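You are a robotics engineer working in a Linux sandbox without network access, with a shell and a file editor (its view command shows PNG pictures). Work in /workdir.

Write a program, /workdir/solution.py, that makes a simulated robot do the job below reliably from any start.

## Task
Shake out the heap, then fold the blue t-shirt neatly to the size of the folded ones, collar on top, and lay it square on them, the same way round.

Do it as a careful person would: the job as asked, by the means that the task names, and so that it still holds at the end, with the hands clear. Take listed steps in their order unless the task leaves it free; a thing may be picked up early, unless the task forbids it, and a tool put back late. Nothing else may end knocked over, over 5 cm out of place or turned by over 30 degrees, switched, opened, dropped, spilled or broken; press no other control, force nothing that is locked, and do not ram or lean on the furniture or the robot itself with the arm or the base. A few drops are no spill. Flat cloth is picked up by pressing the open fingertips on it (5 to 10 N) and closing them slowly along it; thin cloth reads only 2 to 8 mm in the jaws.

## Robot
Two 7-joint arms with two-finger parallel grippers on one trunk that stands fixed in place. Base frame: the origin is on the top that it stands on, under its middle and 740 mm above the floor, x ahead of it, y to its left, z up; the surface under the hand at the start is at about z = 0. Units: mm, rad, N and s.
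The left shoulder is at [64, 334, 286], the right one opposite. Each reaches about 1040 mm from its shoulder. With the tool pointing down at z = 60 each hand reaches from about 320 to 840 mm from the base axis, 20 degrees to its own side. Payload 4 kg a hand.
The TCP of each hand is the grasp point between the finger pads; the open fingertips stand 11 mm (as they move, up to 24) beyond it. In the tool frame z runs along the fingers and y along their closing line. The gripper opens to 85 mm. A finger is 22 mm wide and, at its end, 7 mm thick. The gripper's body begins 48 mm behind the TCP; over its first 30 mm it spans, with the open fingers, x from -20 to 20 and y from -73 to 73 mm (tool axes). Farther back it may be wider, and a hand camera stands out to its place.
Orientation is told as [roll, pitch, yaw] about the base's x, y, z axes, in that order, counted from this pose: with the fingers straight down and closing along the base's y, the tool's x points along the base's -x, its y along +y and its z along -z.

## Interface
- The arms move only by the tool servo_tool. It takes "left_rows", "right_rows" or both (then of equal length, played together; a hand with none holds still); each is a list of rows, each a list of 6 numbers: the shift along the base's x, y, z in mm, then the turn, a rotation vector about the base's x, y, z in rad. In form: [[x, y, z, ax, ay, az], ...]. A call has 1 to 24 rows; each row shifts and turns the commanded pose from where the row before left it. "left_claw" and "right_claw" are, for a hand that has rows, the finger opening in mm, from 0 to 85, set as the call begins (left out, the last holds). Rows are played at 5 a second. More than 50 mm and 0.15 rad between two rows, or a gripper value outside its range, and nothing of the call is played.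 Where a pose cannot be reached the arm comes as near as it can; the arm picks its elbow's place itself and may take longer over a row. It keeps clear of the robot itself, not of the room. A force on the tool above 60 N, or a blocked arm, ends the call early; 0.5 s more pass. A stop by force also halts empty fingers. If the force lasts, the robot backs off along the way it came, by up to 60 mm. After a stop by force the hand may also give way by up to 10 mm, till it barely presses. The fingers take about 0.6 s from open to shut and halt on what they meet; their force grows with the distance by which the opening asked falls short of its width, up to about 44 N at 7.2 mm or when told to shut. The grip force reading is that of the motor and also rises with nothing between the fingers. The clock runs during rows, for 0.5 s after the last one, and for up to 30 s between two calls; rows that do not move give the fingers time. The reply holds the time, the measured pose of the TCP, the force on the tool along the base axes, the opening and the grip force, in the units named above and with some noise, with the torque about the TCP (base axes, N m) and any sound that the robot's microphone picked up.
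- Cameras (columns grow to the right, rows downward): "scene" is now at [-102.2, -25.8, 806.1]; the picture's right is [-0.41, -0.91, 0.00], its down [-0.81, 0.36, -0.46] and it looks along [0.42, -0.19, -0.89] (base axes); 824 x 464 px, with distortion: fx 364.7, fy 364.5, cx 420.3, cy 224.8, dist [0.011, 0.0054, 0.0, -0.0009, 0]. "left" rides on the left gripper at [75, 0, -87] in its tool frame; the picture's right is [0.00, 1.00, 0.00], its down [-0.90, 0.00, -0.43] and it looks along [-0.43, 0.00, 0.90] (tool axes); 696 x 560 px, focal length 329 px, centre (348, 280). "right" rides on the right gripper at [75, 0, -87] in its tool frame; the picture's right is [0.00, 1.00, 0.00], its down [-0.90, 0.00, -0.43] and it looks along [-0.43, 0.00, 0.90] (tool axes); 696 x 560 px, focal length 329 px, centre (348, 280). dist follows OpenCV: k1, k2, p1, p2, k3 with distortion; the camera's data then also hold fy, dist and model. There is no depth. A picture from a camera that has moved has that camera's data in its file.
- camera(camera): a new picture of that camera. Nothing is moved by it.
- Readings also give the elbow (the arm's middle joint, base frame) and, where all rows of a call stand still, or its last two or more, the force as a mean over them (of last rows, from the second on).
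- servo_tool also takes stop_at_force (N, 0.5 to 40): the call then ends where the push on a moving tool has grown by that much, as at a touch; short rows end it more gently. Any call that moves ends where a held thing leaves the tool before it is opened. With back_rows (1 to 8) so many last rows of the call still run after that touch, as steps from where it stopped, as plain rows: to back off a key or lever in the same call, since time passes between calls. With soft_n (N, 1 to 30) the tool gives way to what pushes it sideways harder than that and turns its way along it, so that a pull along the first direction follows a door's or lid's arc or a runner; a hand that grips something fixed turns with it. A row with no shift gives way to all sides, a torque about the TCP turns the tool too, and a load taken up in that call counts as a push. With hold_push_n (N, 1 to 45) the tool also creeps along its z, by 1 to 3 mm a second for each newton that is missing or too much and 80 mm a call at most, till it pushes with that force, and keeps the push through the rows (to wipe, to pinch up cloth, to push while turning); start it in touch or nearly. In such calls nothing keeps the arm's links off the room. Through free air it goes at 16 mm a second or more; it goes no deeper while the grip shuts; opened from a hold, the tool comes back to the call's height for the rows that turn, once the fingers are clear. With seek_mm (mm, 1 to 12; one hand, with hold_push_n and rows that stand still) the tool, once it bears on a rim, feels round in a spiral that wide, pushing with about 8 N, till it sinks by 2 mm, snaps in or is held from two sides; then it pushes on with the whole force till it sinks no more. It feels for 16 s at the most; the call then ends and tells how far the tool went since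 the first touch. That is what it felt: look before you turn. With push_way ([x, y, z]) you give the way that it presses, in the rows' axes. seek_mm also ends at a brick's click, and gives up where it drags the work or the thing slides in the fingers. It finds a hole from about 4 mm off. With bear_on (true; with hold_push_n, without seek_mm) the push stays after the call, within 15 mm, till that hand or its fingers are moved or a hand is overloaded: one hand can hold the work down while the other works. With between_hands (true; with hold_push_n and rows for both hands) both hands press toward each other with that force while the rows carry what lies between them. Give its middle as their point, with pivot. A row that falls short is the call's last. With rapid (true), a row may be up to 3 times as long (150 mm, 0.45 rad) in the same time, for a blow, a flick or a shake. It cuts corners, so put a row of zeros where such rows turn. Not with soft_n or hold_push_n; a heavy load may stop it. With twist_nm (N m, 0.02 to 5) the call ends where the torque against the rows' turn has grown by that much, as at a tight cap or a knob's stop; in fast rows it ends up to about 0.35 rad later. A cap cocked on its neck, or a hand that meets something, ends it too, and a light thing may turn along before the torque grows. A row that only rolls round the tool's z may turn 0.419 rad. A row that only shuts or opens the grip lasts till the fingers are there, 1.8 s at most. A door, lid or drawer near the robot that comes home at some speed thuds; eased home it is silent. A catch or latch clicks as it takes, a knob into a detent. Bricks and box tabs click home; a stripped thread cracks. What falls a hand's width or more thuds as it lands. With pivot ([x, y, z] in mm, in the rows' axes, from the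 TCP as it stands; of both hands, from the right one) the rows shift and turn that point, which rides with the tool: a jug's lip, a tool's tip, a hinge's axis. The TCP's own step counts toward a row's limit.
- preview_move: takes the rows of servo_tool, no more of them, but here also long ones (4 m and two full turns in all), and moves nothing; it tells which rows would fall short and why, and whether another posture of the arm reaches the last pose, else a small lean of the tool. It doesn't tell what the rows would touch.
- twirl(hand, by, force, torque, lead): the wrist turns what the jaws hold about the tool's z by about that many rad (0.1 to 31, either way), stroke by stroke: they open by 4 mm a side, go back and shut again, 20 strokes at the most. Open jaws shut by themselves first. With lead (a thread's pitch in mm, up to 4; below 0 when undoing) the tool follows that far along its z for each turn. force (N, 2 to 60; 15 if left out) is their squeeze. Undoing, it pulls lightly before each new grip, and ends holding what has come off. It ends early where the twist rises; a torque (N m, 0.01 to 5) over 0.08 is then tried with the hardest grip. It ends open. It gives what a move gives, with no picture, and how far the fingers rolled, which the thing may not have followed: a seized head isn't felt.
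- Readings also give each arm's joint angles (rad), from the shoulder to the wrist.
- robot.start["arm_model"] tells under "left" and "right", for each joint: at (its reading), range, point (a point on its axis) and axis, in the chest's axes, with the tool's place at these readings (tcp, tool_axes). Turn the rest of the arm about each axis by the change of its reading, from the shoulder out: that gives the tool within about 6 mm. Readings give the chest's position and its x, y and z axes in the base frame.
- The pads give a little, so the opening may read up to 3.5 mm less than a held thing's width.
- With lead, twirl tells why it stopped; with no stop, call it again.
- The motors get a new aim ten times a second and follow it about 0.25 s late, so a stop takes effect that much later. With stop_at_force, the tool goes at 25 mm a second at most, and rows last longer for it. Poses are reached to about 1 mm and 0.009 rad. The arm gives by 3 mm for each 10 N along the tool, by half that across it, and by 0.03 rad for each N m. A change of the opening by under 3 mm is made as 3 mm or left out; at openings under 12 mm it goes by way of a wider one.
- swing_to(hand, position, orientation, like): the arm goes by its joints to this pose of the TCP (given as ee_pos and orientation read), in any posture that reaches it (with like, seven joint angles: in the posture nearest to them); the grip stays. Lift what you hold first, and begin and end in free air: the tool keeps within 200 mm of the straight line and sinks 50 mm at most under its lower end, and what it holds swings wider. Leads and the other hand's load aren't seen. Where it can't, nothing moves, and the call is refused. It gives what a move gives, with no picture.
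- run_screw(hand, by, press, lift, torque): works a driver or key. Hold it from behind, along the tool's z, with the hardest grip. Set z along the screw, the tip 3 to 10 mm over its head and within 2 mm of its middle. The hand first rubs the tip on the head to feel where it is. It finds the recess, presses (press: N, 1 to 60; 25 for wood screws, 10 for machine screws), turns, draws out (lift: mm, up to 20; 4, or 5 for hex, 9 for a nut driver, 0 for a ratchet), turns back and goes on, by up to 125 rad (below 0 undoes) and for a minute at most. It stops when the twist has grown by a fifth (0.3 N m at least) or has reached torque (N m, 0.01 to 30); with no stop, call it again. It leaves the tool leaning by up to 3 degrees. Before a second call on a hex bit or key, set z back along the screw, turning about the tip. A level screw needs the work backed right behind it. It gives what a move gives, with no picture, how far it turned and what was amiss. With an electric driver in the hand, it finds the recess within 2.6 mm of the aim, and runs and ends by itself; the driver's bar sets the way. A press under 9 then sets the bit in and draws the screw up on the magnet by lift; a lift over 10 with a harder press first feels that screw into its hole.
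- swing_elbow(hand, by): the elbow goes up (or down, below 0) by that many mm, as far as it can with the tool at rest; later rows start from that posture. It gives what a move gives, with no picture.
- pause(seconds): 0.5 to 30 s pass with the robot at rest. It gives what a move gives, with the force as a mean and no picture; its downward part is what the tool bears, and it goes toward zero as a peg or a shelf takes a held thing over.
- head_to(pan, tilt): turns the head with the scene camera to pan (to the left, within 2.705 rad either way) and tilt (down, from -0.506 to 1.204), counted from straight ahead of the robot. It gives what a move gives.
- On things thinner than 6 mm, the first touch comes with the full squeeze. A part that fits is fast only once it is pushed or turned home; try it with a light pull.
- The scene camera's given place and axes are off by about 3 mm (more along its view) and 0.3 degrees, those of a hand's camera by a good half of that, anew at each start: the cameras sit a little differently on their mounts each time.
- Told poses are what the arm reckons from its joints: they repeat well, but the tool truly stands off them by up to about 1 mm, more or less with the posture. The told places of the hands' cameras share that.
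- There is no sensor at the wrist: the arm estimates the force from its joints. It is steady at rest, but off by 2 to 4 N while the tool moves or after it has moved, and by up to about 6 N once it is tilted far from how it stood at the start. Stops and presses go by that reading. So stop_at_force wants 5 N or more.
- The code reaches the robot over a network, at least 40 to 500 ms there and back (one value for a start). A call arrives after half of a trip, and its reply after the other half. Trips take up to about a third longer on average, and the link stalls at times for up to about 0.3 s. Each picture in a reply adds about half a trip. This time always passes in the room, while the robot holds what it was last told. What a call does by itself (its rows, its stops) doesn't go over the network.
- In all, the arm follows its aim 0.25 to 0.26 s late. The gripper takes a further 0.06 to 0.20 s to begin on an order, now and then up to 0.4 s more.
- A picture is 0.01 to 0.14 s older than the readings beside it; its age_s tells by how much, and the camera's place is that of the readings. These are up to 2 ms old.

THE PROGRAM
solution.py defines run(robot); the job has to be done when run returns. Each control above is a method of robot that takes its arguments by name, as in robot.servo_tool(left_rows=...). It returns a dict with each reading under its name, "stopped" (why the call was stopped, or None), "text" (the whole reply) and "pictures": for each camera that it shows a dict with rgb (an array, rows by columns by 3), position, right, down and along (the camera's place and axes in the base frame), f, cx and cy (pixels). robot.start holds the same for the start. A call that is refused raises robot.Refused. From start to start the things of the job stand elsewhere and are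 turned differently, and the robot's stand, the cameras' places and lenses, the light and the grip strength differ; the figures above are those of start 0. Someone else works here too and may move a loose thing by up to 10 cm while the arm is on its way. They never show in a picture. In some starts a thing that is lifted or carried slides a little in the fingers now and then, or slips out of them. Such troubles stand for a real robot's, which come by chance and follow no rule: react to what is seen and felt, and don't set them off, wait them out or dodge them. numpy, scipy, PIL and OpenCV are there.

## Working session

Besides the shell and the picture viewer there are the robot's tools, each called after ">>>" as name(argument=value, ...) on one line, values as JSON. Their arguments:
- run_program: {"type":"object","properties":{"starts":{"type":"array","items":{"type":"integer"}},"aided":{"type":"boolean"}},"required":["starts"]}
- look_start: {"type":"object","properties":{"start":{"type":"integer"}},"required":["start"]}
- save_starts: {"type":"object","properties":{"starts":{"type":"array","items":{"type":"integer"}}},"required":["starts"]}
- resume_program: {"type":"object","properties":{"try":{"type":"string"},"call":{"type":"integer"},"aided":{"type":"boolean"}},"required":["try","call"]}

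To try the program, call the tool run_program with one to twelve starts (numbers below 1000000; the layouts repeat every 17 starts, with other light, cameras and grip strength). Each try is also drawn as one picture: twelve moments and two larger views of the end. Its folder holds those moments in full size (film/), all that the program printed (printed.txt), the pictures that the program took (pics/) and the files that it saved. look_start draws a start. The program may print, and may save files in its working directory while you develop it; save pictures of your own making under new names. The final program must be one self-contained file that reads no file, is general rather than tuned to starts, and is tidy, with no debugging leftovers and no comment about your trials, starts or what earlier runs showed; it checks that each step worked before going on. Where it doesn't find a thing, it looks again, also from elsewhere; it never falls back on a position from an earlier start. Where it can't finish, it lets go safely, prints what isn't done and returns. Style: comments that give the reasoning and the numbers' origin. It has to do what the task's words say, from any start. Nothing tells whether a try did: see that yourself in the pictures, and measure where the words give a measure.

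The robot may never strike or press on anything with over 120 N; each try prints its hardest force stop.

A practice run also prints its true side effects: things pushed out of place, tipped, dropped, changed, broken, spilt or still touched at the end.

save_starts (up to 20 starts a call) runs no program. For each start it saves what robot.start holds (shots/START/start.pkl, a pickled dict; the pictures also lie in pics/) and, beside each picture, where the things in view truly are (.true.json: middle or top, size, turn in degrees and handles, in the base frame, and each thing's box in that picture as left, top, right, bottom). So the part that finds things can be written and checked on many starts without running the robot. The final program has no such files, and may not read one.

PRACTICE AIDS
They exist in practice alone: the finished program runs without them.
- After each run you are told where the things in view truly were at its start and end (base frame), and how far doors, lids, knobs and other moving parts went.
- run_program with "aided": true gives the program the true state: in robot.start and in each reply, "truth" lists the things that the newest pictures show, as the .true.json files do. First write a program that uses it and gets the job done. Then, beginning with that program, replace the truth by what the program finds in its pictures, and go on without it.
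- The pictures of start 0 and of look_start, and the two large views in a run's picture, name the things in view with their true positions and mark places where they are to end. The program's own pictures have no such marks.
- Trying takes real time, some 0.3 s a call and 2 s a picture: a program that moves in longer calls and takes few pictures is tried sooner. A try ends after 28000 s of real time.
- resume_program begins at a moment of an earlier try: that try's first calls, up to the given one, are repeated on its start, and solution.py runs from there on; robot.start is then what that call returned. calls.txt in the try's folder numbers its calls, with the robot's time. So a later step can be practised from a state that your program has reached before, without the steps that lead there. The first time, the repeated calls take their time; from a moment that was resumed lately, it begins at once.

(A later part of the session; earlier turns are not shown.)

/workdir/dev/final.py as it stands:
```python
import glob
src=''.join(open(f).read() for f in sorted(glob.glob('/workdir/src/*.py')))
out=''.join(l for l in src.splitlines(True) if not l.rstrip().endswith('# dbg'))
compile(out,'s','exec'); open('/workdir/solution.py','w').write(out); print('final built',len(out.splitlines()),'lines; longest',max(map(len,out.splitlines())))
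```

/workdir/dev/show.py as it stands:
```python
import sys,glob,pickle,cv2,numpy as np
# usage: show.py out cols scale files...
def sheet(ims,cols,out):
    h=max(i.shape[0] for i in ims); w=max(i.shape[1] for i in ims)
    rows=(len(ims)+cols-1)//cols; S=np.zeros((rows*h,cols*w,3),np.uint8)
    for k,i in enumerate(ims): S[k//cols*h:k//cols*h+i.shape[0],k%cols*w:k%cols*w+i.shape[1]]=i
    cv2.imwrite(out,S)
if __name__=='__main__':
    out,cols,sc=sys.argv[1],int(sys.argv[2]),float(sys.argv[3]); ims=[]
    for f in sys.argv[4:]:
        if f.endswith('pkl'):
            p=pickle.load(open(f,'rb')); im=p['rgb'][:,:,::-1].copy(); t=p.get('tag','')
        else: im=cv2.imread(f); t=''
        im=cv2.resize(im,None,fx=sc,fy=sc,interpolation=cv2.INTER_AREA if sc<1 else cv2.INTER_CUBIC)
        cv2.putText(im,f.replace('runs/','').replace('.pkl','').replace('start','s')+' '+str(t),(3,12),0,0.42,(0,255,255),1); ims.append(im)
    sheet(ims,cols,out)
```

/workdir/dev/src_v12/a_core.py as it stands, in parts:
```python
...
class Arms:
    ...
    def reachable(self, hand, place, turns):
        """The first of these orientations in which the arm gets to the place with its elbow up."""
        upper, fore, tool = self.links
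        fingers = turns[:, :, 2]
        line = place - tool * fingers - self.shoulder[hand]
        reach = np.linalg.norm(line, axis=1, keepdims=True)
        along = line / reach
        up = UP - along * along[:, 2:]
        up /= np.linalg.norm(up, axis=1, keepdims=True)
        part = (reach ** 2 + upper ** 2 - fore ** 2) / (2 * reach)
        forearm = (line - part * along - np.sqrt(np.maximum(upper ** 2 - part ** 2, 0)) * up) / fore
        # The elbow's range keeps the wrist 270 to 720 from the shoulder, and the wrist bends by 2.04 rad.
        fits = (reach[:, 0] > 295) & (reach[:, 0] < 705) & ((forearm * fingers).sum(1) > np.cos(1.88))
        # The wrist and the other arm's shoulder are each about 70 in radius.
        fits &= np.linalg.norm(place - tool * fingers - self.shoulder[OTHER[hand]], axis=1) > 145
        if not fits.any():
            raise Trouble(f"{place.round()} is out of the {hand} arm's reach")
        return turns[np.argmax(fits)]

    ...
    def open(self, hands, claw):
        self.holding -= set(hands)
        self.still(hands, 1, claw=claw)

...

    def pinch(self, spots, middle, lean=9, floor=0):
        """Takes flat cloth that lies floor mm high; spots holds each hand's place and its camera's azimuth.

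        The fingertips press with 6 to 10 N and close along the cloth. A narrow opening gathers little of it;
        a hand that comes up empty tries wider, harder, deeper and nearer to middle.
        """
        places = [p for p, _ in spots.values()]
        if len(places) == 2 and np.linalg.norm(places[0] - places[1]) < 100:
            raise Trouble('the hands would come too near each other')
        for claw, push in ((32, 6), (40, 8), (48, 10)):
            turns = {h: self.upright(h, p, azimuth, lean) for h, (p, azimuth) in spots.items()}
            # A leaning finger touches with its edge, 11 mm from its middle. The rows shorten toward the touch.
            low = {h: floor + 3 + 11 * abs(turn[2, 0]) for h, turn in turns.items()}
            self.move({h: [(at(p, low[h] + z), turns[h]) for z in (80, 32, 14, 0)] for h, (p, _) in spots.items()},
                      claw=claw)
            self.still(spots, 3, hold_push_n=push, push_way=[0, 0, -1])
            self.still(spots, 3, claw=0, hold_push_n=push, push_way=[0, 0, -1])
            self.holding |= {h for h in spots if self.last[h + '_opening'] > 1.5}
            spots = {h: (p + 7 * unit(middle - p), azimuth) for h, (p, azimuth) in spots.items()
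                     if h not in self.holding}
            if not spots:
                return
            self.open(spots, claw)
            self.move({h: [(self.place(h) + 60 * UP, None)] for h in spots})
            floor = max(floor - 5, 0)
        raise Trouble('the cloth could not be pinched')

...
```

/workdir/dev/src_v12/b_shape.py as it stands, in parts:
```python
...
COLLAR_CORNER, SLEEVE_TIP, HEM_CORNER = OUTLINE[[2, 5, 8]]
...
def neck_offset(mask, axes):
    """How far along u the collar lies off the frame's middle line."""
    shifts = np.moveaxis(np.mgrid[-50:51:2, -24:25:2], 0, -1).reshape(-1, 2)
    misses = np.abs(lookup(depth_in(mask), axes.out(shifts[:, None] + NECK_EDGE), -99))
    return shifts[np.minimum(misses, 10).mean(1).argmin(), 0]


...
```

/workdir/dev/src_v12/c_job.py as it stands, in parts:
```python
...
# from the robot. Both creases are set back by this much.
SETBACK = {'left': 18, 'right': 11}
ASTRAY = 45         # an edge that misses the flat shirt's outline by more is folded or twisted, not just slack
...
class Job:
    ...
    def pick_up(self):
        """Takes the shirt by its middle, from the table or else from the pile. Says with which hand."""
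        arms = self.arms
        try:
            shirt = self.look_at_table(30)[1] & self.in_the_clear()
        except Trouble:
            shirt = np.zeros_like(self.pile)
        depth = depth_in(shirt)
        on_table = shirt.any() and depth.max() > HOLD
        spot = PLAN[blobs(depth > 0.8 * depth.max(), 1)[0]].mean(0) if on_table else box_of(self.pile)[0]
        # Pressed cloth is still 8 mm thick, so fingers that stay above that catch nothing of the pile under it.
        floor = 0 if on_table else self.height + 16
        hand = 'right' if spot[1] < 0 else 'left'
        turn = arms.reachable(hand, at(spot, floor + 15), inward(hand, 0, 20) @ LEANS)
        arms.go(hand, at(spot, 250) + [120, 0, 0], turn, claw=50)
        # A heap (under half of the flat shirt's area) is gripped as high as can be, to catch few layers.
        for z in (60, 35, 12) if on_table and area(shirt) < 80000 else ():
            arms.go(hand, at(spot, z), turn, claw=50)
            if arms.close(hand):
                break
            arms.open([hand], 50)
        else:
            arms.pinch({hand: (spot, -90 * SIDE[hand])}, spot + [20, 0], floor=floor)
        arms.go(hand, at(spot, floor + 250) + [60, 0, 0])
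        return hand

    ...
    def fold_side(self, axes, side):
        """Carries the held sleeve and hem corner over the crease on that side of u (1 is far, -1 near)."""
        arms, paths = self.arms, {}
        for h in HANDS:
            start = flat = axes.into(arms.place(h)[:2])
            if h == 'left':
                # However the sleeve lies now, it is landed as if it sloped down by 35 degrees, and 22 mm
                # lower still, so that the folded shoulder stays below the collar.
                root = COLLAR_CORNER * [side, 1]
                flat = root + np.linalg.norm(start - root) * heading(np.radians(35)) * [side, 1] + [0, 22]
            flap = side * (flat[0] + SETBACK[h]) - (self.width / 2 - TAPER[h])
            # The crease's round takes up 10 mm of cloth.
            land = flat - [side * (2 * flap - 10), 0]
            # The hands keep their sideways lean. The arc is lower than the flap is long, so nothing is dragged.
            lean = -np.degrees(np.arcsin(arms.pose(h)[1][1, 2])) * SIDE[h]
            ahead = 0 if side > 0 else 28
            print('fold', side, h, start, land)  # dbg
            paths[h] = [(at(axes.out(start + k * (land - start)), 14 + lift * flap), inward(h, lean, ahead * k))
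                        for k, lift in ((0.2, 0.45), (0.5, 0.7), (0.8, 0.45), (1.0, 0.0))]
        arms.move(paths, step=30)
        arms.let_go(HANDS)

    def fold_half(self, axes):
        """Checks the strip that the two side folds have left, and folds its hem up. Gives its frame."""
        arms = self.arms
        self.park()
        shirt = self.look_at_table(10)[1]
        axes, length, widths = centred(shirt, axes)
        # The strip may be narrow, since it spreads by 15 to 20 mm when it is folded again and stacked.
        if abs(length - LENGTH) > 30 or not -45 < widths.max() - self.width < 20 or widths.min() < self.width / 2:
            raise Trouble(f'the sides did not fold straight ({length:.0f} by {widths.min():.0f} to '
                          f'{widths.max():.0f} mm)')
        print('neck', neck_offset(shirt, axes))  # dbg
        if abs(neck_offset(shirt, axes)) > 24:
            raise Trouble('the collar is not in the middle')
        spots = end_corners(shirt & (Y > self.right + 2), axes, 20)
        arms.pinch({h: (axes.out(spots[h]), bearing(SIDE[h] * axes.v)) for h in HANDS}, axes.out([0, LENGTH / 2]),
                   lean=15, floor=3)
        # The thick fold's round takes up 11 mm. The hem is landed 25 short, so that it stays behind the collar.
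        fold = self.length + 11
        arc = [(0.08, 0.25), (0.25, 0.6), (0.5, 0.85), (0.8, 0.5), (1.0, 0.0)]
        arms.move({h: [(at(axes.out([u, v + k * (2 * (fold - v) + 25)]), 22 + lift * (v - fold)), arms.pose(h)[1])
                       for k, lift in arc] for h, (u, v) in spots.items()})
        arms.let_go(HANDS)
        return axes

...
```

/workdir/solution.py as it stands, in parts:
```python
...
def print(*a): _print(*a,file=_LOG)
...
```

```bash
cd /workdir && python3 - <<'EOF'
def sub(f,a,b,n=1):
    s=open(f).read(); assert s.count(a)==n,(a,s.count(a)); open(f,'w').write(s.replace(a,b))
A,B,C='src/a_core.py','src/b_shape.py','src/c_job.py'
sub(C,"""[side, 1] + [0, 22]
""","""[side, 1] + [0, 22]
            elif side > 0:
                # The hem's slack is drawn out: unless this flap reaches well under the other one, it swings
                # open when the package hangs.
                flat = np.maximum(start, [HEM_CORNER[0], 0])
""")
sub(C,"SETBACK = {'left': 18, 'right': 11}","SETBACK = {'left': 18, 'right': 13}")
sub(C,"if abs(neck_offset(shirt, axes)) > 24:","""# Stacking shifts the collar by up to another 10 mm.
        if abs(neck_offset(shirt, axes)) > 16:""")
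sub(A,"def pinch(self, spots, middle, lean=9, floor=0):","def pinch(self, spots, middle, lean=9, floor=0, opening=32):")
sub(A,"for claw, push in ((32, 6), (40, 8), (48, 10)):","for claw, push in ((opening, 6), (opening + 8, 8), (opening + 16, 10)):")
sub(C,"spot + [20, 0], floor=floor)","spot + [20, 0], floor=floor, opening=50)")
sub(A,"# The wrist and the other arm's shoulder are each about 70 in radius.","# The wrist has to clear the other arm's shoulder; each is about 70 in radius.")
EOF
python3 dev/dry.py 040_start124 2>&1 | tail -22; python3 dev/dry.py 040_start123 2>&1 | tail -8; grep -h -A12 "== fold_half" runs/0{37,38,39,40}*/log.txt | grep "^neck" | sort -k2 -n | uniq -c | tr '\n' ' '
```

```text
   r 3 [ 275. -380.   29.] fingers [  0.  54. -84.] q [-0.8  0.7  0.   2.3 -0.7  0.6  3.1] sw -0 gap 277 LIMIT [7] e 0.00
   r 3 [ 275. -380.   29.] fingers [  0.  54. -84.] q [-0.8  0.7  0.   2.3 -0.7  0.6  3.1] sw -0 gap 277 LIMIT [7] e 0.00
near {'left': array([-244.8,  127.6]), 'right': array([-147.3,  469.1])}
fold -1 left [-244.8  127.6] [ 12.6 152.2]
fold -1 right [-147.3  469.1] [-15.2 469.1]
outline v 7.0 493.0 
   near [ -89.  -92.  -94.  -98.  -98.  -98. -100. -102. -101. -101.  -99.  -99.  -97.  -95.  -91.  -91.  -86.  -82.  -78.  -74.  -70.] 
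   far  [88. 88. 90. 90. 90. 88. 88. 86. 85. 79. 77. 81. 81. 79. 77. 75. 74. 74. 74. 72. 70.]
neck 0
corners {'left': array([-49.4, 468.1]), 'right': array([ 58.6, 459.2])}
   l 21 [ 367. -368.   32.] fingers [ -0. -26. -97.] q [ 1.   1.2 -0.3  0.7  0.2  1.   0.4] sw 20 gap 96 LIMIT [] e 0.00
   r 21 [ 475. -372.   32.] fingers [  0.  26. -97.] q [-0.5  0.8 -0.4  1.9 -0.   0.6  1.8] sw -15 gap 96 LIMIT [] e 0.00
outline v -14.0 233.0 
   near [ -81.  -85.  -89.  -93.  -95.  -97.  -98. -102. -106.] 
   far  [91. 91. 93. 93. 93. 91. 92. 92. 92.]
pile [376.5 251.5] 9.819300651550291 214.4481658935547 241.03541564941406 36.0 0.9992341687019941 [ -7.7 154.5] 8976.0
corners {'left': array([-76.2, 204.3]), 'right': array([ 63.8, 217.3])}
   l 23 [242. 311. 296.] fingers [-33. -52. -79.] q [ 0.7  0.2  1.4  2.  -0.4  1.7  2. ] sw -19 gap 96 LIMIT [] e 0.00
   r 23 [271. 151. 295.] fingers [-55.  36. -75.] q [ 0.4  0.7 -0.6  1.3 -0.4  1.3  0.9] sw -24 gap 96 LIMIT [] e 0.00
check over [ 7.5 -7.4  9.1 12.2] print off [ -2.3 -18.2] 7952.0
The shirt lies folded on the pile.
187.8
corners {'left': array([-72.1, 212.7]), 'right': array([ 64. , 216.1])}
   l 17 [ 346. -130.   34.] fingers [ 45.  -1. -89.] q [ 1.3  0.8  0.1  1.7  0.8  0.6 -1.9] sw -3 gap 100 LIMIT [] e 0.00
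   r 17 [ 504. -138.   34.] fingers [-45.   1. -89.] q [ 0.   1.1 -0.6  1.2  0.4  1.4  2.5] sw -34 gap 100 LIMIT [] e 0.00
   l 24 [383. 327. 323.] fingers [-27. -43. -86.] q [ 0.3  0.4  0.8  1.6 -0.5  1.8  2.2] sw -18 gap 90 LIMIT [] e 0.00
   r 24 [367. 170. 323.] fingers [-19.  48. -86.] q [ 0.5  0.5 -0.5  1.3 -0.3  1.1  0.6] sw -17 gap 90 LIMIT [] e 0.00
check over [ 1.3  3.5 14.9  5.4] print off [  2.6 -33.4] 8184.0
The shirt lies folded on the pile.
190.60000000000002
      1 neck -12       1 neck -8       3 neck -4       3 neck -2       4 neck 0       3 neck 2       6 neck 4       3 neck 6       3 neck 8       2 neck 10       1 neck 12 
```

```bash
cd /workdir && rm -rf dev/src_v13 && cp -r src dev/src_v13 && python3 dev/final.py && grep -n "print(" solution.py && grep -n -i -E "dbg|start [0-9]|trial|run [0-9]|truth|open\(" solution.py; python3 - <<'EOF'
import ast,collections
src=open('/workdir/solution.py').read(); t=ast.parse(src)
loads=collections.Counter(n.id for n in ast.walk(t) if isinstance(n,ast.Name) and isinstance(n.ctx,ast.Load))+collections.Counter(n.attr for n in ast.walk(t) if isinstance(n,ast.Attribute) and isinstance(n.ctx,ast.Load))
for n in ast.walk(t):
    if isinstance(n,ast.FunctionDef):
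        if not loads[n.name] and n.name not in('run','__init__'): print('unused def',n.name)
        ld={m.id for m in ast.walk(n) if isinstance(m,ast.Name) and isinstance(m.ctx,ast.Load)}
        for m in ast.walk(n):
            if isinstance(m,ast.Name) and isinstance(m.ctx,ast.Store) and m.id not in ld and m.id!='_': print('unused',n.name,m.id)
        for a in n.args.args:
            if a.arg not in ld and a.arg!='self': print('unused arg',n.name,a.arg)
for n in t.body:
    if isinstance(n,ast.Assign):
        for m in ast.walk(n):
            if isinstance(m,ast.Name) and isinstance(m.ctx,ast.Store) and not loads[m.id]: print('unused const',m.id)
EOF
sed -n '/def laid/,/def open_out/p' solution.py; sed -n '/def fold_side/,/def fold_half/p' solution.py
```

```text
final built 1242 lines; longest 118
634:                print(f'Looking again from elsewhere: {fault}.')
1211:                print(f'While putting the shirt down: {fault}.')
1217:                print(f'While lifting the {hand} hand: {fault}.')
1222:                print(f'While parking the {hand} hand: {fault}.')
1230:        print(f'Not done: {fault}; the heap has not been touched.')
1235:            print('The shirt lies folded on the pile.')
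1238:            print(f'This attempt is given up: {fault}.')
1242:    print('Not done: the shirt does not lie neatly folded on the pile.')
217:    def open(self, hands, claw):
223:        self.open(hands, claw)
256:            self.open(spots, claw)
737:            arms.open([hand], 50)
751:            arms.open([free], 85)
802:            arms.open([free], 85)
1212:        arms.open(HANDS, 50)
    def laid(self, guess):
        """The laid shirt's frame, whether its print shows, and how far it is off a flat shirt.

        The three misses are those of the near side with the hem, of the collar end, and of the near sleeve,
        which has to reach out to within 22 mm of its flat length.
        """
        view, shirt = self.look_at_table()
        depth = depth_in(shirt)

        def fitted(edge, anchor, reach):
            spot = guess.out(anchor)
            near = np.linalg.norm(PLAN - spot, axis=2) < reach + abs(lookup(depth, [spot])[0])
            return fit_edge(shirt, edge, np.arange(-16, 17, 4), anchor, near)[0]

        def miss(axes, edge):
            return np.percentile(np.abs(lookup(depth, axes.out(edge), -99)), 85)

        axes = fitted(np.r_[COLLAR_EDGE, NEAR_EDGE], HEM_CORNER * NEAR, 100)
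        if max(miss(axes, NEAR_EDGE), miss(axes, COLLAR_EDGE)) > ASTRAY:
            # A twisted hem spoils that fit, but then the collar end still lies flat and gives the frame.
            upper = fitted(np.r_[COLLAR_EDGE, SLEEVE_EDGE[::2]], COLLAR_CORNER * NEAR, 60)
            if max(miss(upper, COLLAR_EDGE), miss(upper, SLEEVE_EDGE)) < 21 and abs(np.degrees(upper.angle)) < 10:
                axes = upper
        sleeve = max(0, axes.into(PLAN[shirt])[:, 0].min() + SLEEVE_TIP[0] - 22)
        misses = miss(axes, NEAR_EDGE), miss(axes, COLLAR_EDGE), sleeve
        # The print covers 8000 mm2; a fifth of it is enough to tell the front.
        front = area((view.plan(view.printed()) > 0.5) & shirt) > 1500
        # The collar is what has to end in the middle, so the middle line is drawn through it.
        neck = neck_offset(shirt, axes)
        return Axes(axes.out([neck, 0]), axes.angle - neck / LENGTH), front, misses

    def pull_straight(self, axes):
        """Drags the laid shirt till it is taut across and square, with room to fold inside the far edge."""
        arms = self.arms
        ends = axes.out([[0, 0], [0, LENGTH]])[:, 0]
        goal = Axes([max(self.far - 20 - self.width / 2, ends.max()), axes.origin[1]], 0)
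        spots = {h: axes.into(arms.place(h)[:2]) for h in HANDS}
        spots = {h: goal.out([max(u, HEM_GRIP + RISE * (h == 'left') - 10), v]) for h, (u, v) in spots.items()}
        # With the hands over 110 beyond the edge, the far crease would be off the table.
        over = max(0, max(x for x, _ in spots.values()) - self.far - 110)
        arms.move({h: [(at(spots[h] - [over, 0], 16), None)] for h in HANDS})
        return self.laid(goal)

    def take_near_side(self, axes, at_tip):
        """Pinches the near hem corner and the near sleeve: at its tip to fold, on its top edge to lift."""
        shirt = self.look_at_table()[1] & (Y > self.right + 2)
        u, v = np.moveaxis(axes.into(PLAN), -1, 0)
        upper, outward = v < LENGTH / 2 - 10, -axes.u - 0.3 * axes.v
        # A twisted hem pulls its near corner in toward the middle line, but not beyond it.
        sleeve, hem = upper & (X > 135), (v > 300) & (u < 10)
        spots = {'left': corner(shirt, sleeve, outward, 14), 'right': corner(shirt, hem, 1.5 * axes.v - axes.u, HOLD)}
        if not at_tip:
            # The grip goes 195 from the collar's corner; the pinch gathers the cloth from there to SLEEVE_GRIP.
            tip = corner(shirt, upper, outward, 3)
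            back = np.clip(np.linalg.norm(axes.into(tip) - COLLAR_CORNER * NEAR) - 195, 18, 44)
            ring = np.abs(np.linalg.norm(PLAN - tip, axis=2) - back) < 3
            spots['left'] = corner(shirt, sleeve & ring, -axes.v, 11)
        self.arms.pinch({h: (spots[h], bearing(SIDE[h] * axes.v)) for h in HANDS}, axes.out([0, 300]),
                        lean=9 if at_tip else 21)

    def turn_over(self, axes):
        """Drops the far side inside the table's edge and takes the near one. Gives a span that is still slack."""
        arms = self.arms
        arms.move({h: [(arms.place(h) + [-25, 0, 55], None), ([self.far - 65, arms.place(h)[1], 55], None)]
                   for h in HANDS})
        arms.let_go(HANDS, 50)
        self.take_near_side(axes, False)
        # On the flat shirt the two grips are 370 apart.
        return np.clip(np.linalg.norm(arms.place('left') - arms.place('right')), 300, 368)

    def lay_flat(self):
        """Lays the shirt and turns it over until it lies flat on its front. Gives its frame.

        It is turned over at least once, since only grips taken on flat cloth are exact enough to fold with.
        If it does not come flat, it is left hanging from both hands and None is returned.
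        """
        span = 350.0
        for turns in range(5):
            for twist, brush in ((25, False), (45, True)):
                span = self.hold_side(span, twist)
                axes, front, (side, collar, sleeve) = self.lay_side(span, twist, brush)
                ready = turns and not front and side < 20 and abs(np.degrees(axes.angle)) < 8
                # A second lay with the same grips helps against a tucked sleeve or a rolled shoulder only.
                if max(side, collar) > ASTRAY or (sleeve < 40 and not (ready and collar > 16)):
                    break
            if ready and collar < 20:
                axes, _, (side, collar, sleeve) = self.pull_straight(axes)
                # Half of the 25 mm that the folded shirt may be off is allowed here.
                if max(side, collar) < 12 + turns and sleeve < 45:
                    return axes
            # Turning over mends most faults, but unless the collar is found the corners cannot be told apart.
            if collar > ASTRAY or turns - front >= 3:
                break
            span = self.turn_over(axes)
        self.hold_side(span, 0)
        return None

    def open_out(self):
    def fold_side(self, axes, side):
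        """Carries the held sleeve and hem corner over the crease on that side of u (1 is far, -1 near)."""
        arms, paths = self.arms, {}
        for h in HANDS:
            start = flat = axes.into(arms.place(h)[:2])
            if h == 'left':
                # However the sleeve lies now, it is landed as if it sloped down by 35 degrees, and 22 mm
                # lower still, so that the folded shoulder stays below the collar.
                root = COLLAR_CORNER * [side, 1]
                flat = root + np.linalg.norm(start - root) * heading(np.radians(35)) * [side, 1] + [0, 22]
            elif side > 0:
                # The hem's slack is drawn out: unless this flap reaches well under the other one, it swings
                # open when the package hangs.
                flat = np.maximum(start, [HEM_CORNER[0], 0])
            flap = side * (flat[0] + SETBACK[h]) - (self.width / 2 - TAPER[h])
            # The crease's round takes up 10 mm of cloth.
            land = flat - [side * (2 * flap - 10), 0]
            # The hands keep their sideways lean. The arc is lower than the flap is long, so nothing is dragged.
            lean = -np.degrees(np.arcsin(arms.pose(h)[1][1, 2])) * SIDE[h]
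            ahead = 0 if side > 0 else 28
            paths[h] = [(at(axes.out(start + k * (land - start)), 14 + lift * flap), inward(h, lean, ahead * k))
                        for k, lift in ((0.2, 0.45), (0.5, 0.7), (0.8, 0.45), (1.0, 0.0))]
        arms.move(paths, step=30)
        arms.let_go(HANDS)

    def fold_half(self, axes):
```

>>> run_program(starts=[201,202,203,204,205,206,207,208,209,210,211,212])

```text
start 201: the program ran to its end; ended at 339 s after 155 calls; force stops 0; side effects: none; picture: runs/041_start201/film.png
truly, at the start (base frame, mm): blue t-shirt middle [231.0, -206.0, 36.0], its own corners (two of the hem, then the upper outer ends) [[226.0, -132.0, 1.0], [256.0, -178.0, 2.0], [241.0, -306.0, 1.0], [162.0, -161.0, 5.0]], the middle of its top edge [223.0, -239.0, 52.0], 17% lying open; white bead middle [245.0, -540.0, 23.0], turned 90.0 degrees; red bead middle [245.0, -600.0, 23.0], turned 90.0 degrees; lure propeller middle [183.0, -570.0, 26.0], turned 90.0 degrees; lure parts board middle [150.0, -570.0, 14.0], turned 90.0 degrees
truly, at the end (base frame, mm): blue t-shirt middle [358.0, 266.0, 58.0], its own corners (two of the hem, then the upper outer ends) [[286.0, 249.0, 46.0], [260.0, 308.0, 48.0], [333.0, 254.0, 60.0], [302.0, 249.0, 72.0]], the middle of its top edge [234.0, 254.0, 43.0], 27% lying open; folded blue t-shirt middle [338.0, 269.0, 31.0], turned 88.0 degrees; folded blue t-shirt middle [329.0, 267.0, 10.0], turned 86.0 degrees; white bead middle [245.0, -540.0, 23.0], turned 90.0 degrees; red bead middle [245.0, -600.0, 23.0], turned 90.0 degrees; lure propeller middle [183.0, -570.0, 26.0], turned 90.0 degrees
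The shirt lies folded on the pile.

start 202: the program ran to its end; ended at 671 s after 342 calls; force stops 0; side effects: none; picture: runs/041_start202/film.png
truly, at the start (base frame, mm): blue t-shirt middle [257.0, -214.0, 36.0], its own corners (two of the hem, then the upper outer ends) [[262.0, -288.0, 1.0], [232.0, -242.0, 2.0], [247.0, -114.0, 1.0], [326.0, -259.0, 5.0]], the middle of its top edge [265.0, -181.0, 52.0], 17% lying open; white bead middle [245.0, -540.0, 23.0], turned 90.0 degrees; lure parts board middle [150.0, -570.0, 14.0], turned 90.0 degrees; lure propeller middle [120.0, -570.0, 26.0], turned 90.0 degrees
truly, at the end (base frame, mm): blue t-shirt middle [320.0, 279.0, 55.0], its own corners (two of the hem, then the upper outer ends) [[204.0, 295.0, 40.0], [236.0, 372.0, 50.0], [277.0, 270.0, 50.0], [291.0, 292.0, 67.0]], the middle of its top edge [200.0, 303.0, 46.0], 26% lying open; folded blue t-shirt middle [323.0, 282.0, 31.0], turned 72.0 degrees; folded blue t-shirt middle [313.0, 281.0, 10.0], turned 70.0 degrees; white bead middle [245.0, -540.0, 23.0], turned 90.0 degrees; red bead middle [245.0, -600.0, 23.0], turned 90.0 degrees; lure propeller middle [183.0, -570.0, 26.0], turned 90.0 degrees
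The shirt lies folded on the pile.

start 203: the program ran to its end; ended at 1185 s after 581 calls; force stops 0; side effects: none; picture: runs/041_start203/film.png
truly, at the start (base frame, mm): blue t-shirt middle [234.0, -219.0, 36.0], its own corners (two of the hem, then the upper outer ends) [[312.0, -222.0, 2.0], [232.0, -244.0, 5.0], [232.0, -120.0, 1.0], [295.0, -290.0, 2.0]], the middle of its top edge [148.0, -165.0, 5.0], 17% lying open; white bead middle [245.0, -540.0, 23.0], turned 90.0 degrees; red bead middle [245.0, -600.0, 23.0], turned 90.0 degrees; folded blue t-shirt middle [329.0, 203.0, 31.0], turned 81.0 degrees; lure parts board middle [150.0, -570.0, 14.0], turned 90.0 degrees; folded blue t-shirt middle [319.0, 208.0, 10.0], turned 79.0 degrees; lure propeller middle [120.0, -570.0, 26.0], turned 90.0 degrees
truly, at the end (base frame, mm): blue t-shirt middle [345.0, 203.0, 57.0], its own corners (two of the hem, then the upper outer ends) [[261.0, 176.0, 43.0], [284.0, 304.0, 51.0], [301.0, 207.0, 54.0], [267.0, 186.0, 69.0]], the middle of its top edge [223.0, 239.0, 43.0], 28% lying open; folded blue t-shirt middle [337.0, 203.0, 31.0], turned 80.0 degrees; folded blue t-shirt middle [327.0, 207.0, 10.0], turned 78.0 degrees; white bead middle [245.0, -540.0, 23.0], turned 90.0 degrees; red bead middle [245.0, -600.0, 23.0], turned 90.0 degrees; lure propeller middle [183.0, -570.0, 26.0], turned 90.0 degrees
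This attempt is given up: the shirt overhangs the pile.
This attempt is given up: the shirt overhangs the pile.
The shirt lies folded on the pile.

start 204: the program ran to its end; ended at 275 s after 124 calls; force stops 0; side effects: none; picture: runs/041_start204/film.png
truly, at the start (base frame, mm): blue t-shirt middle [231.0, -206.0, 36.0], its own corners (two of the hem, then the upper outer ends) [[226.0, -132.0, 1.0], [256.0, -178.0, 2.0], [241.0, -306.0, 1.0], [162.0, -161.0, 5.0]], the middle of its top edge [223.0, -239.0, 52.0], 17% lying open; white bead middle [245.0, -540.0, 23.0], turned 90.0 degrees; red bead middle [245.0, -600.0, 23.0], turned 90.0 degrees; lure propeller middle [183.0, -570.0, 26.0], turned 90.0 degrees; lure parts board middle [150.0, -570.0, 14.0], turned 90.0 degrees; striped lure body middle [57.0, -540.0, 36.0], turned 90.0 degrees
truly, at the end (base frame, mm): blue t-shirt middle [389.0, 309.0, 57.0], its own corners (two of the hem, then the upper outer ends) [[296.0, 244.0, 43.0], [279.0, 371.0, 47.0], [381.0, 293.0, 52.0], [338.0, 297.0, 76.0]], the middle of its top edge [268.0, 305.0, 43.0], 27% lying open; folded blue t-shirt middle [389.0, 309.0, 31.0], turned 102.0 degrees; folded blue t-shirt middle [378.0, 296.0, 10.0], turned 99.0 degrees; white bead middle [245.0, -540.0, 23.0], turned 90.0 degrees; red bead middle [245.0, -600.0, 23.0], turned 90.0 degrees; lure propeller middle [183.0, -570.0, 26.0], turned 90.0 degrees
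The shirt lies folded on the pile.

start 205: the program ran to its end; ended at 336 s after 142 calls; force stops 0; side effects: none; picture: runs/041_start205/film.png
truly, at the start (base frame, mm): blue t-shirt middle [234.0, -218.0, 36.0], its own corners (two of the hem, then the upper outer ends) [[312.0, -222.0, 2.0], [232.0, -244.0, 5.0], [232.0, -120.0, 1.0], [295.0, -290.0, 2.0]], the middle of its top edge [148.0, -165.0, 5.0], 17% lying open; white bead middle [245.0, -540.0, 23.0], turned 90.0 degrees; folded blue t-shirt middle [348.0, 193.0, 31.0], turned 99.0 degrees; folded blue t-shirt middle [337.0, 181.0, 10.0], turned 97.0 degrees; lure parts board middle [150.0, -570.0, 14.0], turned 90.0 degrees
truly, at the end (base frame, mm): blue t-shirt middle [352.0, 193.0, 56.0], its own corners (two of the hem, then the upper outer ends) [[253.0, 98.0, 42.0], [251.0, 280.0, 44.0], [299.0, 198.0, 46.0], [283.0, 201.0, 70.0]], the middle of its top edge [240.0, 188.0, 43.0], 27% lying open; folded blue t-shirt middle [351.0, 193.0, 31.0], turned 100.0 degrees; folded blue t-shirt middle [339.0, 181.0, 10.0], turned 97.0 degrees; white bead middle [245.0, -540.0, 23.0], turned 90.0 degrees; red bead middle [245.0, -600.0, 23.0], turned 90.0 degrees; lure propeller middle [183.0, -570.0, 26.0], turned 90.0 degrees
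The shirt lies folded on the pile.

start 206: the program ran to its end; ended at 286 s after 124 calls; force stops 0; side effects: none; picture: runs/041_start206/film.png
truly, at the start (base frame, mm): blue t-shirt middle [231.0, -206.0, 36.0], its own corners (two of the hem, then the upper outer ends) [[226.0, -132.0, 1.0], [256.0, -178.0, 2.0], [241.0, -306.0, 1.0], [162.0, -161.0, 5.0]], the middle of its top edge [223.0, -239.0, 52.0], 17% lying open; white bead middle [245.0, -540.0, 23.0], turned 90.0 degrees; red bead middle [245.0, -600.0, 23.0], turned 90.0 degrees; lure parts board middle [150.0, -570.0, 14.0], turned 90.0 degrees
truly, at the end (base frame, mm): blue t-shirt middle [379.0, 299.0, 58.0], its own corners (two of the hem, then the upper outer ends) [[291.0, 284.0, 43.0], [308.0, 404.0, 47.0], [333.0, 295.0, 66.0], [289.0, 262.0, 64.0]], the middle of its top edge [266.0, 326.0, 34.0], 28% lying open; folded blue t-shirt middle [389.0, 298.0, 31.0], turned 85.0 degrees; folded blue t-shirt middle [380.0, 300.0, 10.0], turned 82.0 degrees; white bead middle [245.0, -540.0, 23.0], turned 90.0 degrees; red bead middle [245.0, -600.0, 23.0], turned 90.0 degrees; lure propeller middle [183.0, -570.0, 26.0], turned 90.0 degrees
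The shirt lies folded on the pile.

start 207: the program ran to its end; ended at 607 s after 254 calls; force stops 0; side effects: none; picture: runs/041_start207/film.png
truly, at the start (base frame, mm): blue t-shirt middle [184.0, -169.0, 36.0], its own corners (two of the hem, then the upper outer ends) [[262.0, -172.0, 2.0], [182.0, -194.0, 5.0], [182.0, -70.0, 1.0], [245.0, -240.0, 2.0]], the middle of its top edge [98.0, -115.0, 5.0], 17% lying open
truly, at the end (base frame, mm): blue t-shirt middle [282.0, 393.0, 59.0], its own corners (two of the hem, then the upper outer ends) [[207.0, 371.0, 43.0], [211.0, 465.0, 46.0], [239.0, 361.0, 51.0], [242.0, 400.0, 78.0]], the middle of its top edge [152.0, 385.0, 29.0], 27% lying open; folded blue t-shirt middle [280.0, 388.0, 31.0], turned 87.0 degrees; folded blue t-shirt middle [271.0, 387.0, 10.0], turned 85.0 degrees; white bead middle [195.0, -490.0, 23.0], turned 90.0 degrees; red bead middle [195.0, -550.0, 23.0], turned 90.0 degrees
The shirt lies folded on the pile.

start 208: the program ran to its end; ended at 2237 s after 1136 calls; force stops 0; side effects: none; picture: runs/041_start208/film.png
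truly, at the start (base frame, mm): blue t-shirt middle [231.0, -206.0, 36.0], its own corners (two of the hem, then the upper outer ends) [[226.0, -132.0, 1.0], [256.0, -178.0, 2.0], [241.0, -306.0, 1.0], [162.0, -161.0, 5.0]], the middle of its top edge [223.0, -239.0, 52.0], 17% lying open; white bead middle [245.0, -540.0, 23.0], turned 90.0 degrees; lure parts board middle [150.0, -570.0, 14.0], turned 90.0 degrees
truly, at the end (base frame, mm): blue t-shirt middle [348.0, 262.0, 58.0], its own corners (two of the hem, then the upper outer ends) [[235.0, 213.0, 43.0], [298.0, 318.0, 57.0], [293.0, 231.0, 50.0], [294.0, 281.0, 73.0]], the middle of its top edge [216.0, 278.0, 43.0], 28% lying open; folded blue t-shirt middle [339.0, 254.0, 31.0], turned 86.0 degrees; folded blue t-shirt middle [329.0, 254.0, 10.0], turned 84.0 degrees; white bead middle [245.0, -540.0, 23.0], turned 90.0 degrees; red bead middle [245.0, -600.0, 23.0], turned 90.0 degrees; lure propeller middle [183.0, -570.0, 26.0], turned 90.0 degrees
This attempt is given up: the cloth left the left hand.
This attempt is given up: the shirt would not lie flat.
This attempt is given up: the shirt overhangs the pile.
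This attempt is given up: the hanging shirt is not seen.
This attempt is given up: the shirt overhangs the pile.
The shirt lies folded on the pile.

start 209: the program ran to its end; ended at 270 s after 127 calls; force stops 0; side effects: none; picture: runs/041_start209/film.png
truly, at the start (base frame, mm): blue t-shirt middle [254.0, -202.0, 36.0], its own corners (two of the hem, then the upper outer ends) [[176.0, -198.0, 2.0], [256.0, -176.0, 5.0], [256.0, -300.0, 1.0], [193.0, -130.0, 2.0]], the middle of its top edge [340.0, -256.0, 5.0], 17% lying open; white bead middle [245.0, -540.0, 23.0], turned 90.0 degrees; red bead middle [245.0, -600.0, 23.0], turned 90.0 degrees; lure parts board middle [150.0, -570.0, 14.0], turned 90.0 degrees; striped lure body middle [57.0, -540.0, 36.0], turned 90.0 degrees
truly, at the end (base frame, mm): blue t-shirt middle [391.0, 246.0, 55.0], its own corners (two of the hem, then the upper outer ends) [[302.0, 185.0, 50.0], [283.0, 339.0, 42.0], [364.0, 217.0, 54.0], [331.0, 266.0, 62.0]], the middle of its top edge [262.0, 223.0, 35.0], 30% lying open; folded blue t-shirt middle [372.0, 238.0, 10.0], turned 98.0 degrees; white bead middle [245.0, -540.0, 23.0], turned 90.0 degrees; red bead middle [245.0, -600.0, 23.0], turned 90.0 degrees; lure propeller middle [183.0, -570.0, 26.0], turned 90.0 degrees
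The shirt lies folded on the pile.

start 210: the program ran to its end; ended at 334 s after 138 calls; force stops 0; side effects: none; picture: runs/041_start210/film.png
truly, at the start (base frame, mm): blue t-shirt middle [234.0, -219.0, 36.0], its own corners (two of the hem, then the upper outer ends) [[312.0, -222.0, 2.0], [232.0, -244.0, 5.0], [232.0, -120.0, 1.0], [295.0, -290.0, 2.0]], the middle of its top edge [148.0, -165.0, 5.0], 17% lying open; white bead middle [245.0, -540.0, 23.0], turned 90.0 degrees; red bead middle [245.0, -600.0, 23.0], turned 90.0 degrees; lure parts board middle [150.0, -570.0, 14.0], turned 90.0 degrees; folded blue t-shirt middle [315.0, 194.0, 31.0], turned 74.0 degrees; folded blue t-shirt middle [305.0, 194.0, 10.0], turned 72.0 degrees
truly, at the end (base frame, mm): blue t-shirt middle [320.0, 194.0, 58.0], its own corners (two of the hem, then the upper outer ends) [[231.0, 198.0, 43.0], [260.0, 257.0, 46.0], [293.0, 173.0, 58.0], [256.0, 224.0, 72.0]], the middle of its top edge [201.0, 247.0, 35.0], 27% lying open; folded blue t-shirt middle [317.0, 193.0, 31.0], turned 75.0 degrees; white bead middle [245.0, -540.0, 23.0], turned 90.0 degrees; folded blue t-shirt middle [307.0, 194.0, 10.0], turned 72.0 degrees; red bead middle [245.0, -600.0, 23.0], turned 90.0 degrees; lure propeller middle [183.0, -570.0, 26.0], turned 90.0 degrees
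The shirt lies folded on the pile.

start 211: the program ran to its end; ended at 312 s after 145 calls; force stops 0; side effects: none; picture: runs/041_start211/film.png
truly, at the start (base frame, mm): blue t-shirt middle [234.0, -219.0, 36.0], its own corners (two of the hem, then the upper outer ends) [[312.0, -222.0, 2.0], [232.0, -244.0, 5.0], [232.0, -120.0, 1.0], [295.0, -290.0, 2.0]], the middle of its top edge [148.0, -165.0, 5.0], 17% lying open; red bead middle [245.0, -600.0, 23.0], turned 90.0 degrees; white bead middle [245.0, -540.0, 23.0], turned 90.0 degrees; lure parts board middle [150.0, -570.0, 14.0], turned 90.0 degrees
truly, at the end (base frame, mm): blue t-shirt middle [336.0, 304.0, 55.0], its own corners (two of the hem, then the upper outer ends) [[208.0, 292.0, 41.0], [273.0, 422.0, 43.0], [291.0, 275.0, 53.0], [298.0, 360.0, 67.0]], the middle of its top edge [219.0, 327.0, 42.0], 28% lying open; folded blue t-shirt middle [334.0, 308.0, 31.0], turned 79.0 degrees; folded blue t-shirt middle [324.0, 311.0, 10.0], turned 76.0 degrees; white bead middle [245.0, -540.0, 23.0], turned 90.0 degrees; red bead middle [245.0, -600.0, 23.0], turned 90.0 degrees; lure propeller middle [183.0, -570.0, 26.0], turned 90.0 degrees
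The shirt lies folded on the pile.

start 212: the program ran to its end; ended at 292 s after 142 calls; force stops 0; side effects: none; picture: runs/041_start212/film.png
truly, at the start (base frame, mm): blue t-shirt middle [234.0, -218.0, 36.0], its own corners (two of the hem, then the upper outer ends) [[312.0, -222.0, 2.0], [232.0, -244.0, 5.0], [232.0, -120.0, 1.0], [295.0, -290.0, 2.0]], the middle of its top edge [148.0, -165.0, 5.0], 17% lying open; white bead middle [245.0, -540.0, 23.0], turned 90.0 degrees; red bead middle [245.0, -600.0, 23.0], turned 90.0 degrees; lure parts board middle [150.0, -570.0, 14.0], turned 90.0 degrees; lure propeller middle [120.0, -570.0, 26.0], turned 90.0 degrees; striped lure body middle [57.0, -540.0, 36.0], turned 90.0 degrees
truly, at the end (base frame, mm): blue t-shirt middle [325.0, 321.0, 56.0], its own corners (two of the hem, then the upper outer ends) [[257.0, 268.0, 43.0], [235.0, 413.0, 48.0], [289.0, 282.0, 57.0], [273.0, 332.0, 73.0]], the middle of its top edge [203.0, 303.0, 26.0], 28% lying open; folded blue t-shirt middle [333.0, 320.0, 31.0], turned 105.0 degrees; folded blue t-shirt middle [321.0, 307.0, 10.0], turned 102.0 degrees; white bead middle [245.0, -540.0, 23.0], turned 90.0 degrees; red bead middle [245.0, -600.0, 23.0], turned 90.0 degrees; lure propeller middle [183.0, -570.0, 26.0], turned 90.0 degrees
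The shirt lies folded on the pile.
```

```bash
cd /workdir && ls runs/041_start201 && ls runs/041_start201/pics | tail -6 && ls runs/041_start201/film && cat $(ls runs/041_start201/pics/*left*.json | tail -1) && cat dev/top.py dev/geo.py dev/load.py
```

```text
calls.txt
film
film.png
pics
printed.txt
solution.py
161_left.json
161_left.png
163_left.json
163_left.png
177_left.json
177_left.png
00_0s.png
01_33s.png
02_64s.png
03_85s.png
04_104s.png
05_125s.png
06_158s.png
07_177s.png
08_199s.png
09_227s.png
10_279s.png
11_339s.png
{"position": [334.5, 270.5, 439.8], "right": [-1.0, 0.0019, -0.0004], "down": [0.0017, 0.9636, 0.2673], "along": [0.0009, 0.2673, -0.9636], "f": 328.8, "cx": 348.0, "cy": 280.0, "age_s": 0.039}import sys,pickle,cv2,numpy as np
sys.path.insert(0,'/workdir/dev')
from geo import *
from show import sheet
# top.py out cols scale files  (ortho views of the work area); env BOX
import os
x0,x1,y0,y1=map(float,os.environ.get('BOX','50,620,-480,200').split(','))
z=float(os.environ.get('Z',2))
out,cols,s=sys.argv[1],int(sys.argv[2]),float(sys.argv[3]); ims=[]
for f in sys.argv[4:]:
    p=pickle.load(open(f,'rb')); im=ortho(p,x0,x1,y0,y1,s,z)
    im=np.clip(im.astype(float)*float(os.environ.get('GAIN',1.4)),0,255).astype(np.uint8)
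    im=grid(im,int(x0),int(x1),int(y0),int(y1),s)[:,:,::-1].copy()
    t=p.get('truth')
    if t:
        for k,c in enumerate(t['own_corners']+[t['neck']]):
            q=(int((y1-c[1])/s),int((x1-c[0])/s)); cv2.circle(im,q,2,(255,0,255),-1); cv2.putText(im,'0123N'[k],(q[0]+3,q[1]),0,0.4,(255,0,255),1)
    for a in p.get('alltruth') or []:
        if a['name'].startswith('folded') and a['centre'][2]>20:
            an=np.radians(a['yaw']); e1=np.array([np.cos(an),np.sin(an)])*a['size'][0]/2; e2=np.array([-np.sin(an),np.cos(an)])*a['size'][1]/2
            q=np.array([np.array(a['centre'][:2])+i*e1+j*e2 for i,j in((1,1),(1,-1),(-1,-1),(-1,1))])
            cv2.polylines(im,[np.c_[(y1-q[:,1])/s,(x1-q[:,0])/s].astype(np.int32)],True,(0,0,255),1)
    cv2.putText(im,f.replace('runs/','').replace('.pkl','').replace('start','s')+' '+str(t['lies_open'] if t else ''),(3,im.shape[0]-5),0,0.42,(0,255,255),1); ims.append(im)
sheet(ims,cols,out)
import numpy as np, cv2
def project(p,P):
    P=np.asarray(P,float); d=P-np.asarray(p['position'])
    z=d@np.asarray(p['along']); x=d@np.asarray(p['right'])/z; y=d@np.asarray(p['down'])/z
    if 'dist' in p and p['dist'] is not None:
        k1,k2,p1,p2,k3=p['dist']; r2=x*x+y*y; k=1+k1*r2+k2*r2**2+k3*r2**3
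        x,y=x*k+2*p1*x*y+p2*(r2+2*x*x), y*k+p1*(r2+2*y*y)+2*p2*x*y
    u=p['cx']+p['f']*x; v=p['cy']+p.get('fy',p['f'])*y
    u=np.where(z>0,u,-1e4)
    return np.stack([u,v],-1)
def ortho(p,x0=-400,x1=600,y0=-700,y1=1000,s=1.0,z=0):
    xs=np.arange(x1,x0,-s); ys=np.arange(y1,y0,-s)
    X,Y=np.meshgrid(xs,ys,indexing='ij')
    uv=project(p,np.stack([X,Y,X*0+z],-1)).astype(np.float32)
    return cv2.remap(p['rgb'],uv[...,0],uv[...,1],cv2.INTER_CUBIC)
def grid(im,x0=-400,x1=600,y0=-700,y1=1000,s=1.0,step=100):
    im=im.copy()
    for x in range(int(np.ceil(x0/step))*step,x1+1,step):
        r=int((x1-x)/s); cv2.line(im,(0,r),(8,r),(255,255,0),1); cv2.putText(im,str(x),(10,r+4),0,0.4,(255,255,0),1)
        for y in range(int(np.ceil(y0/step))*step,y1+1,step):
            cv2.circle(im,(int((y1-y)/s),r),1,(255,255,0),-1)
    for y in range(int(np.ceil(y0/step))*step,y1+1,step):
        c=int((y1-y)/s); cv2.putText(im,str(y),(c-12,12),0,0.4,(255,255,0),1)
    return im
import sys,pickle,glob,zlib,cv2,numpy as np
sys.path.insert(0,'/workdir/dev')
exec(''.join(open(f).read() for f in sorted(glob.glob('/workdir/src/*.py'))),globals())
def pic(f): return pickle.load(open(glob.glob(f)[0],'rb'))
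class _R: start=pickle.load(open('/workdir/shots/0/start.pkl','rb'))
```

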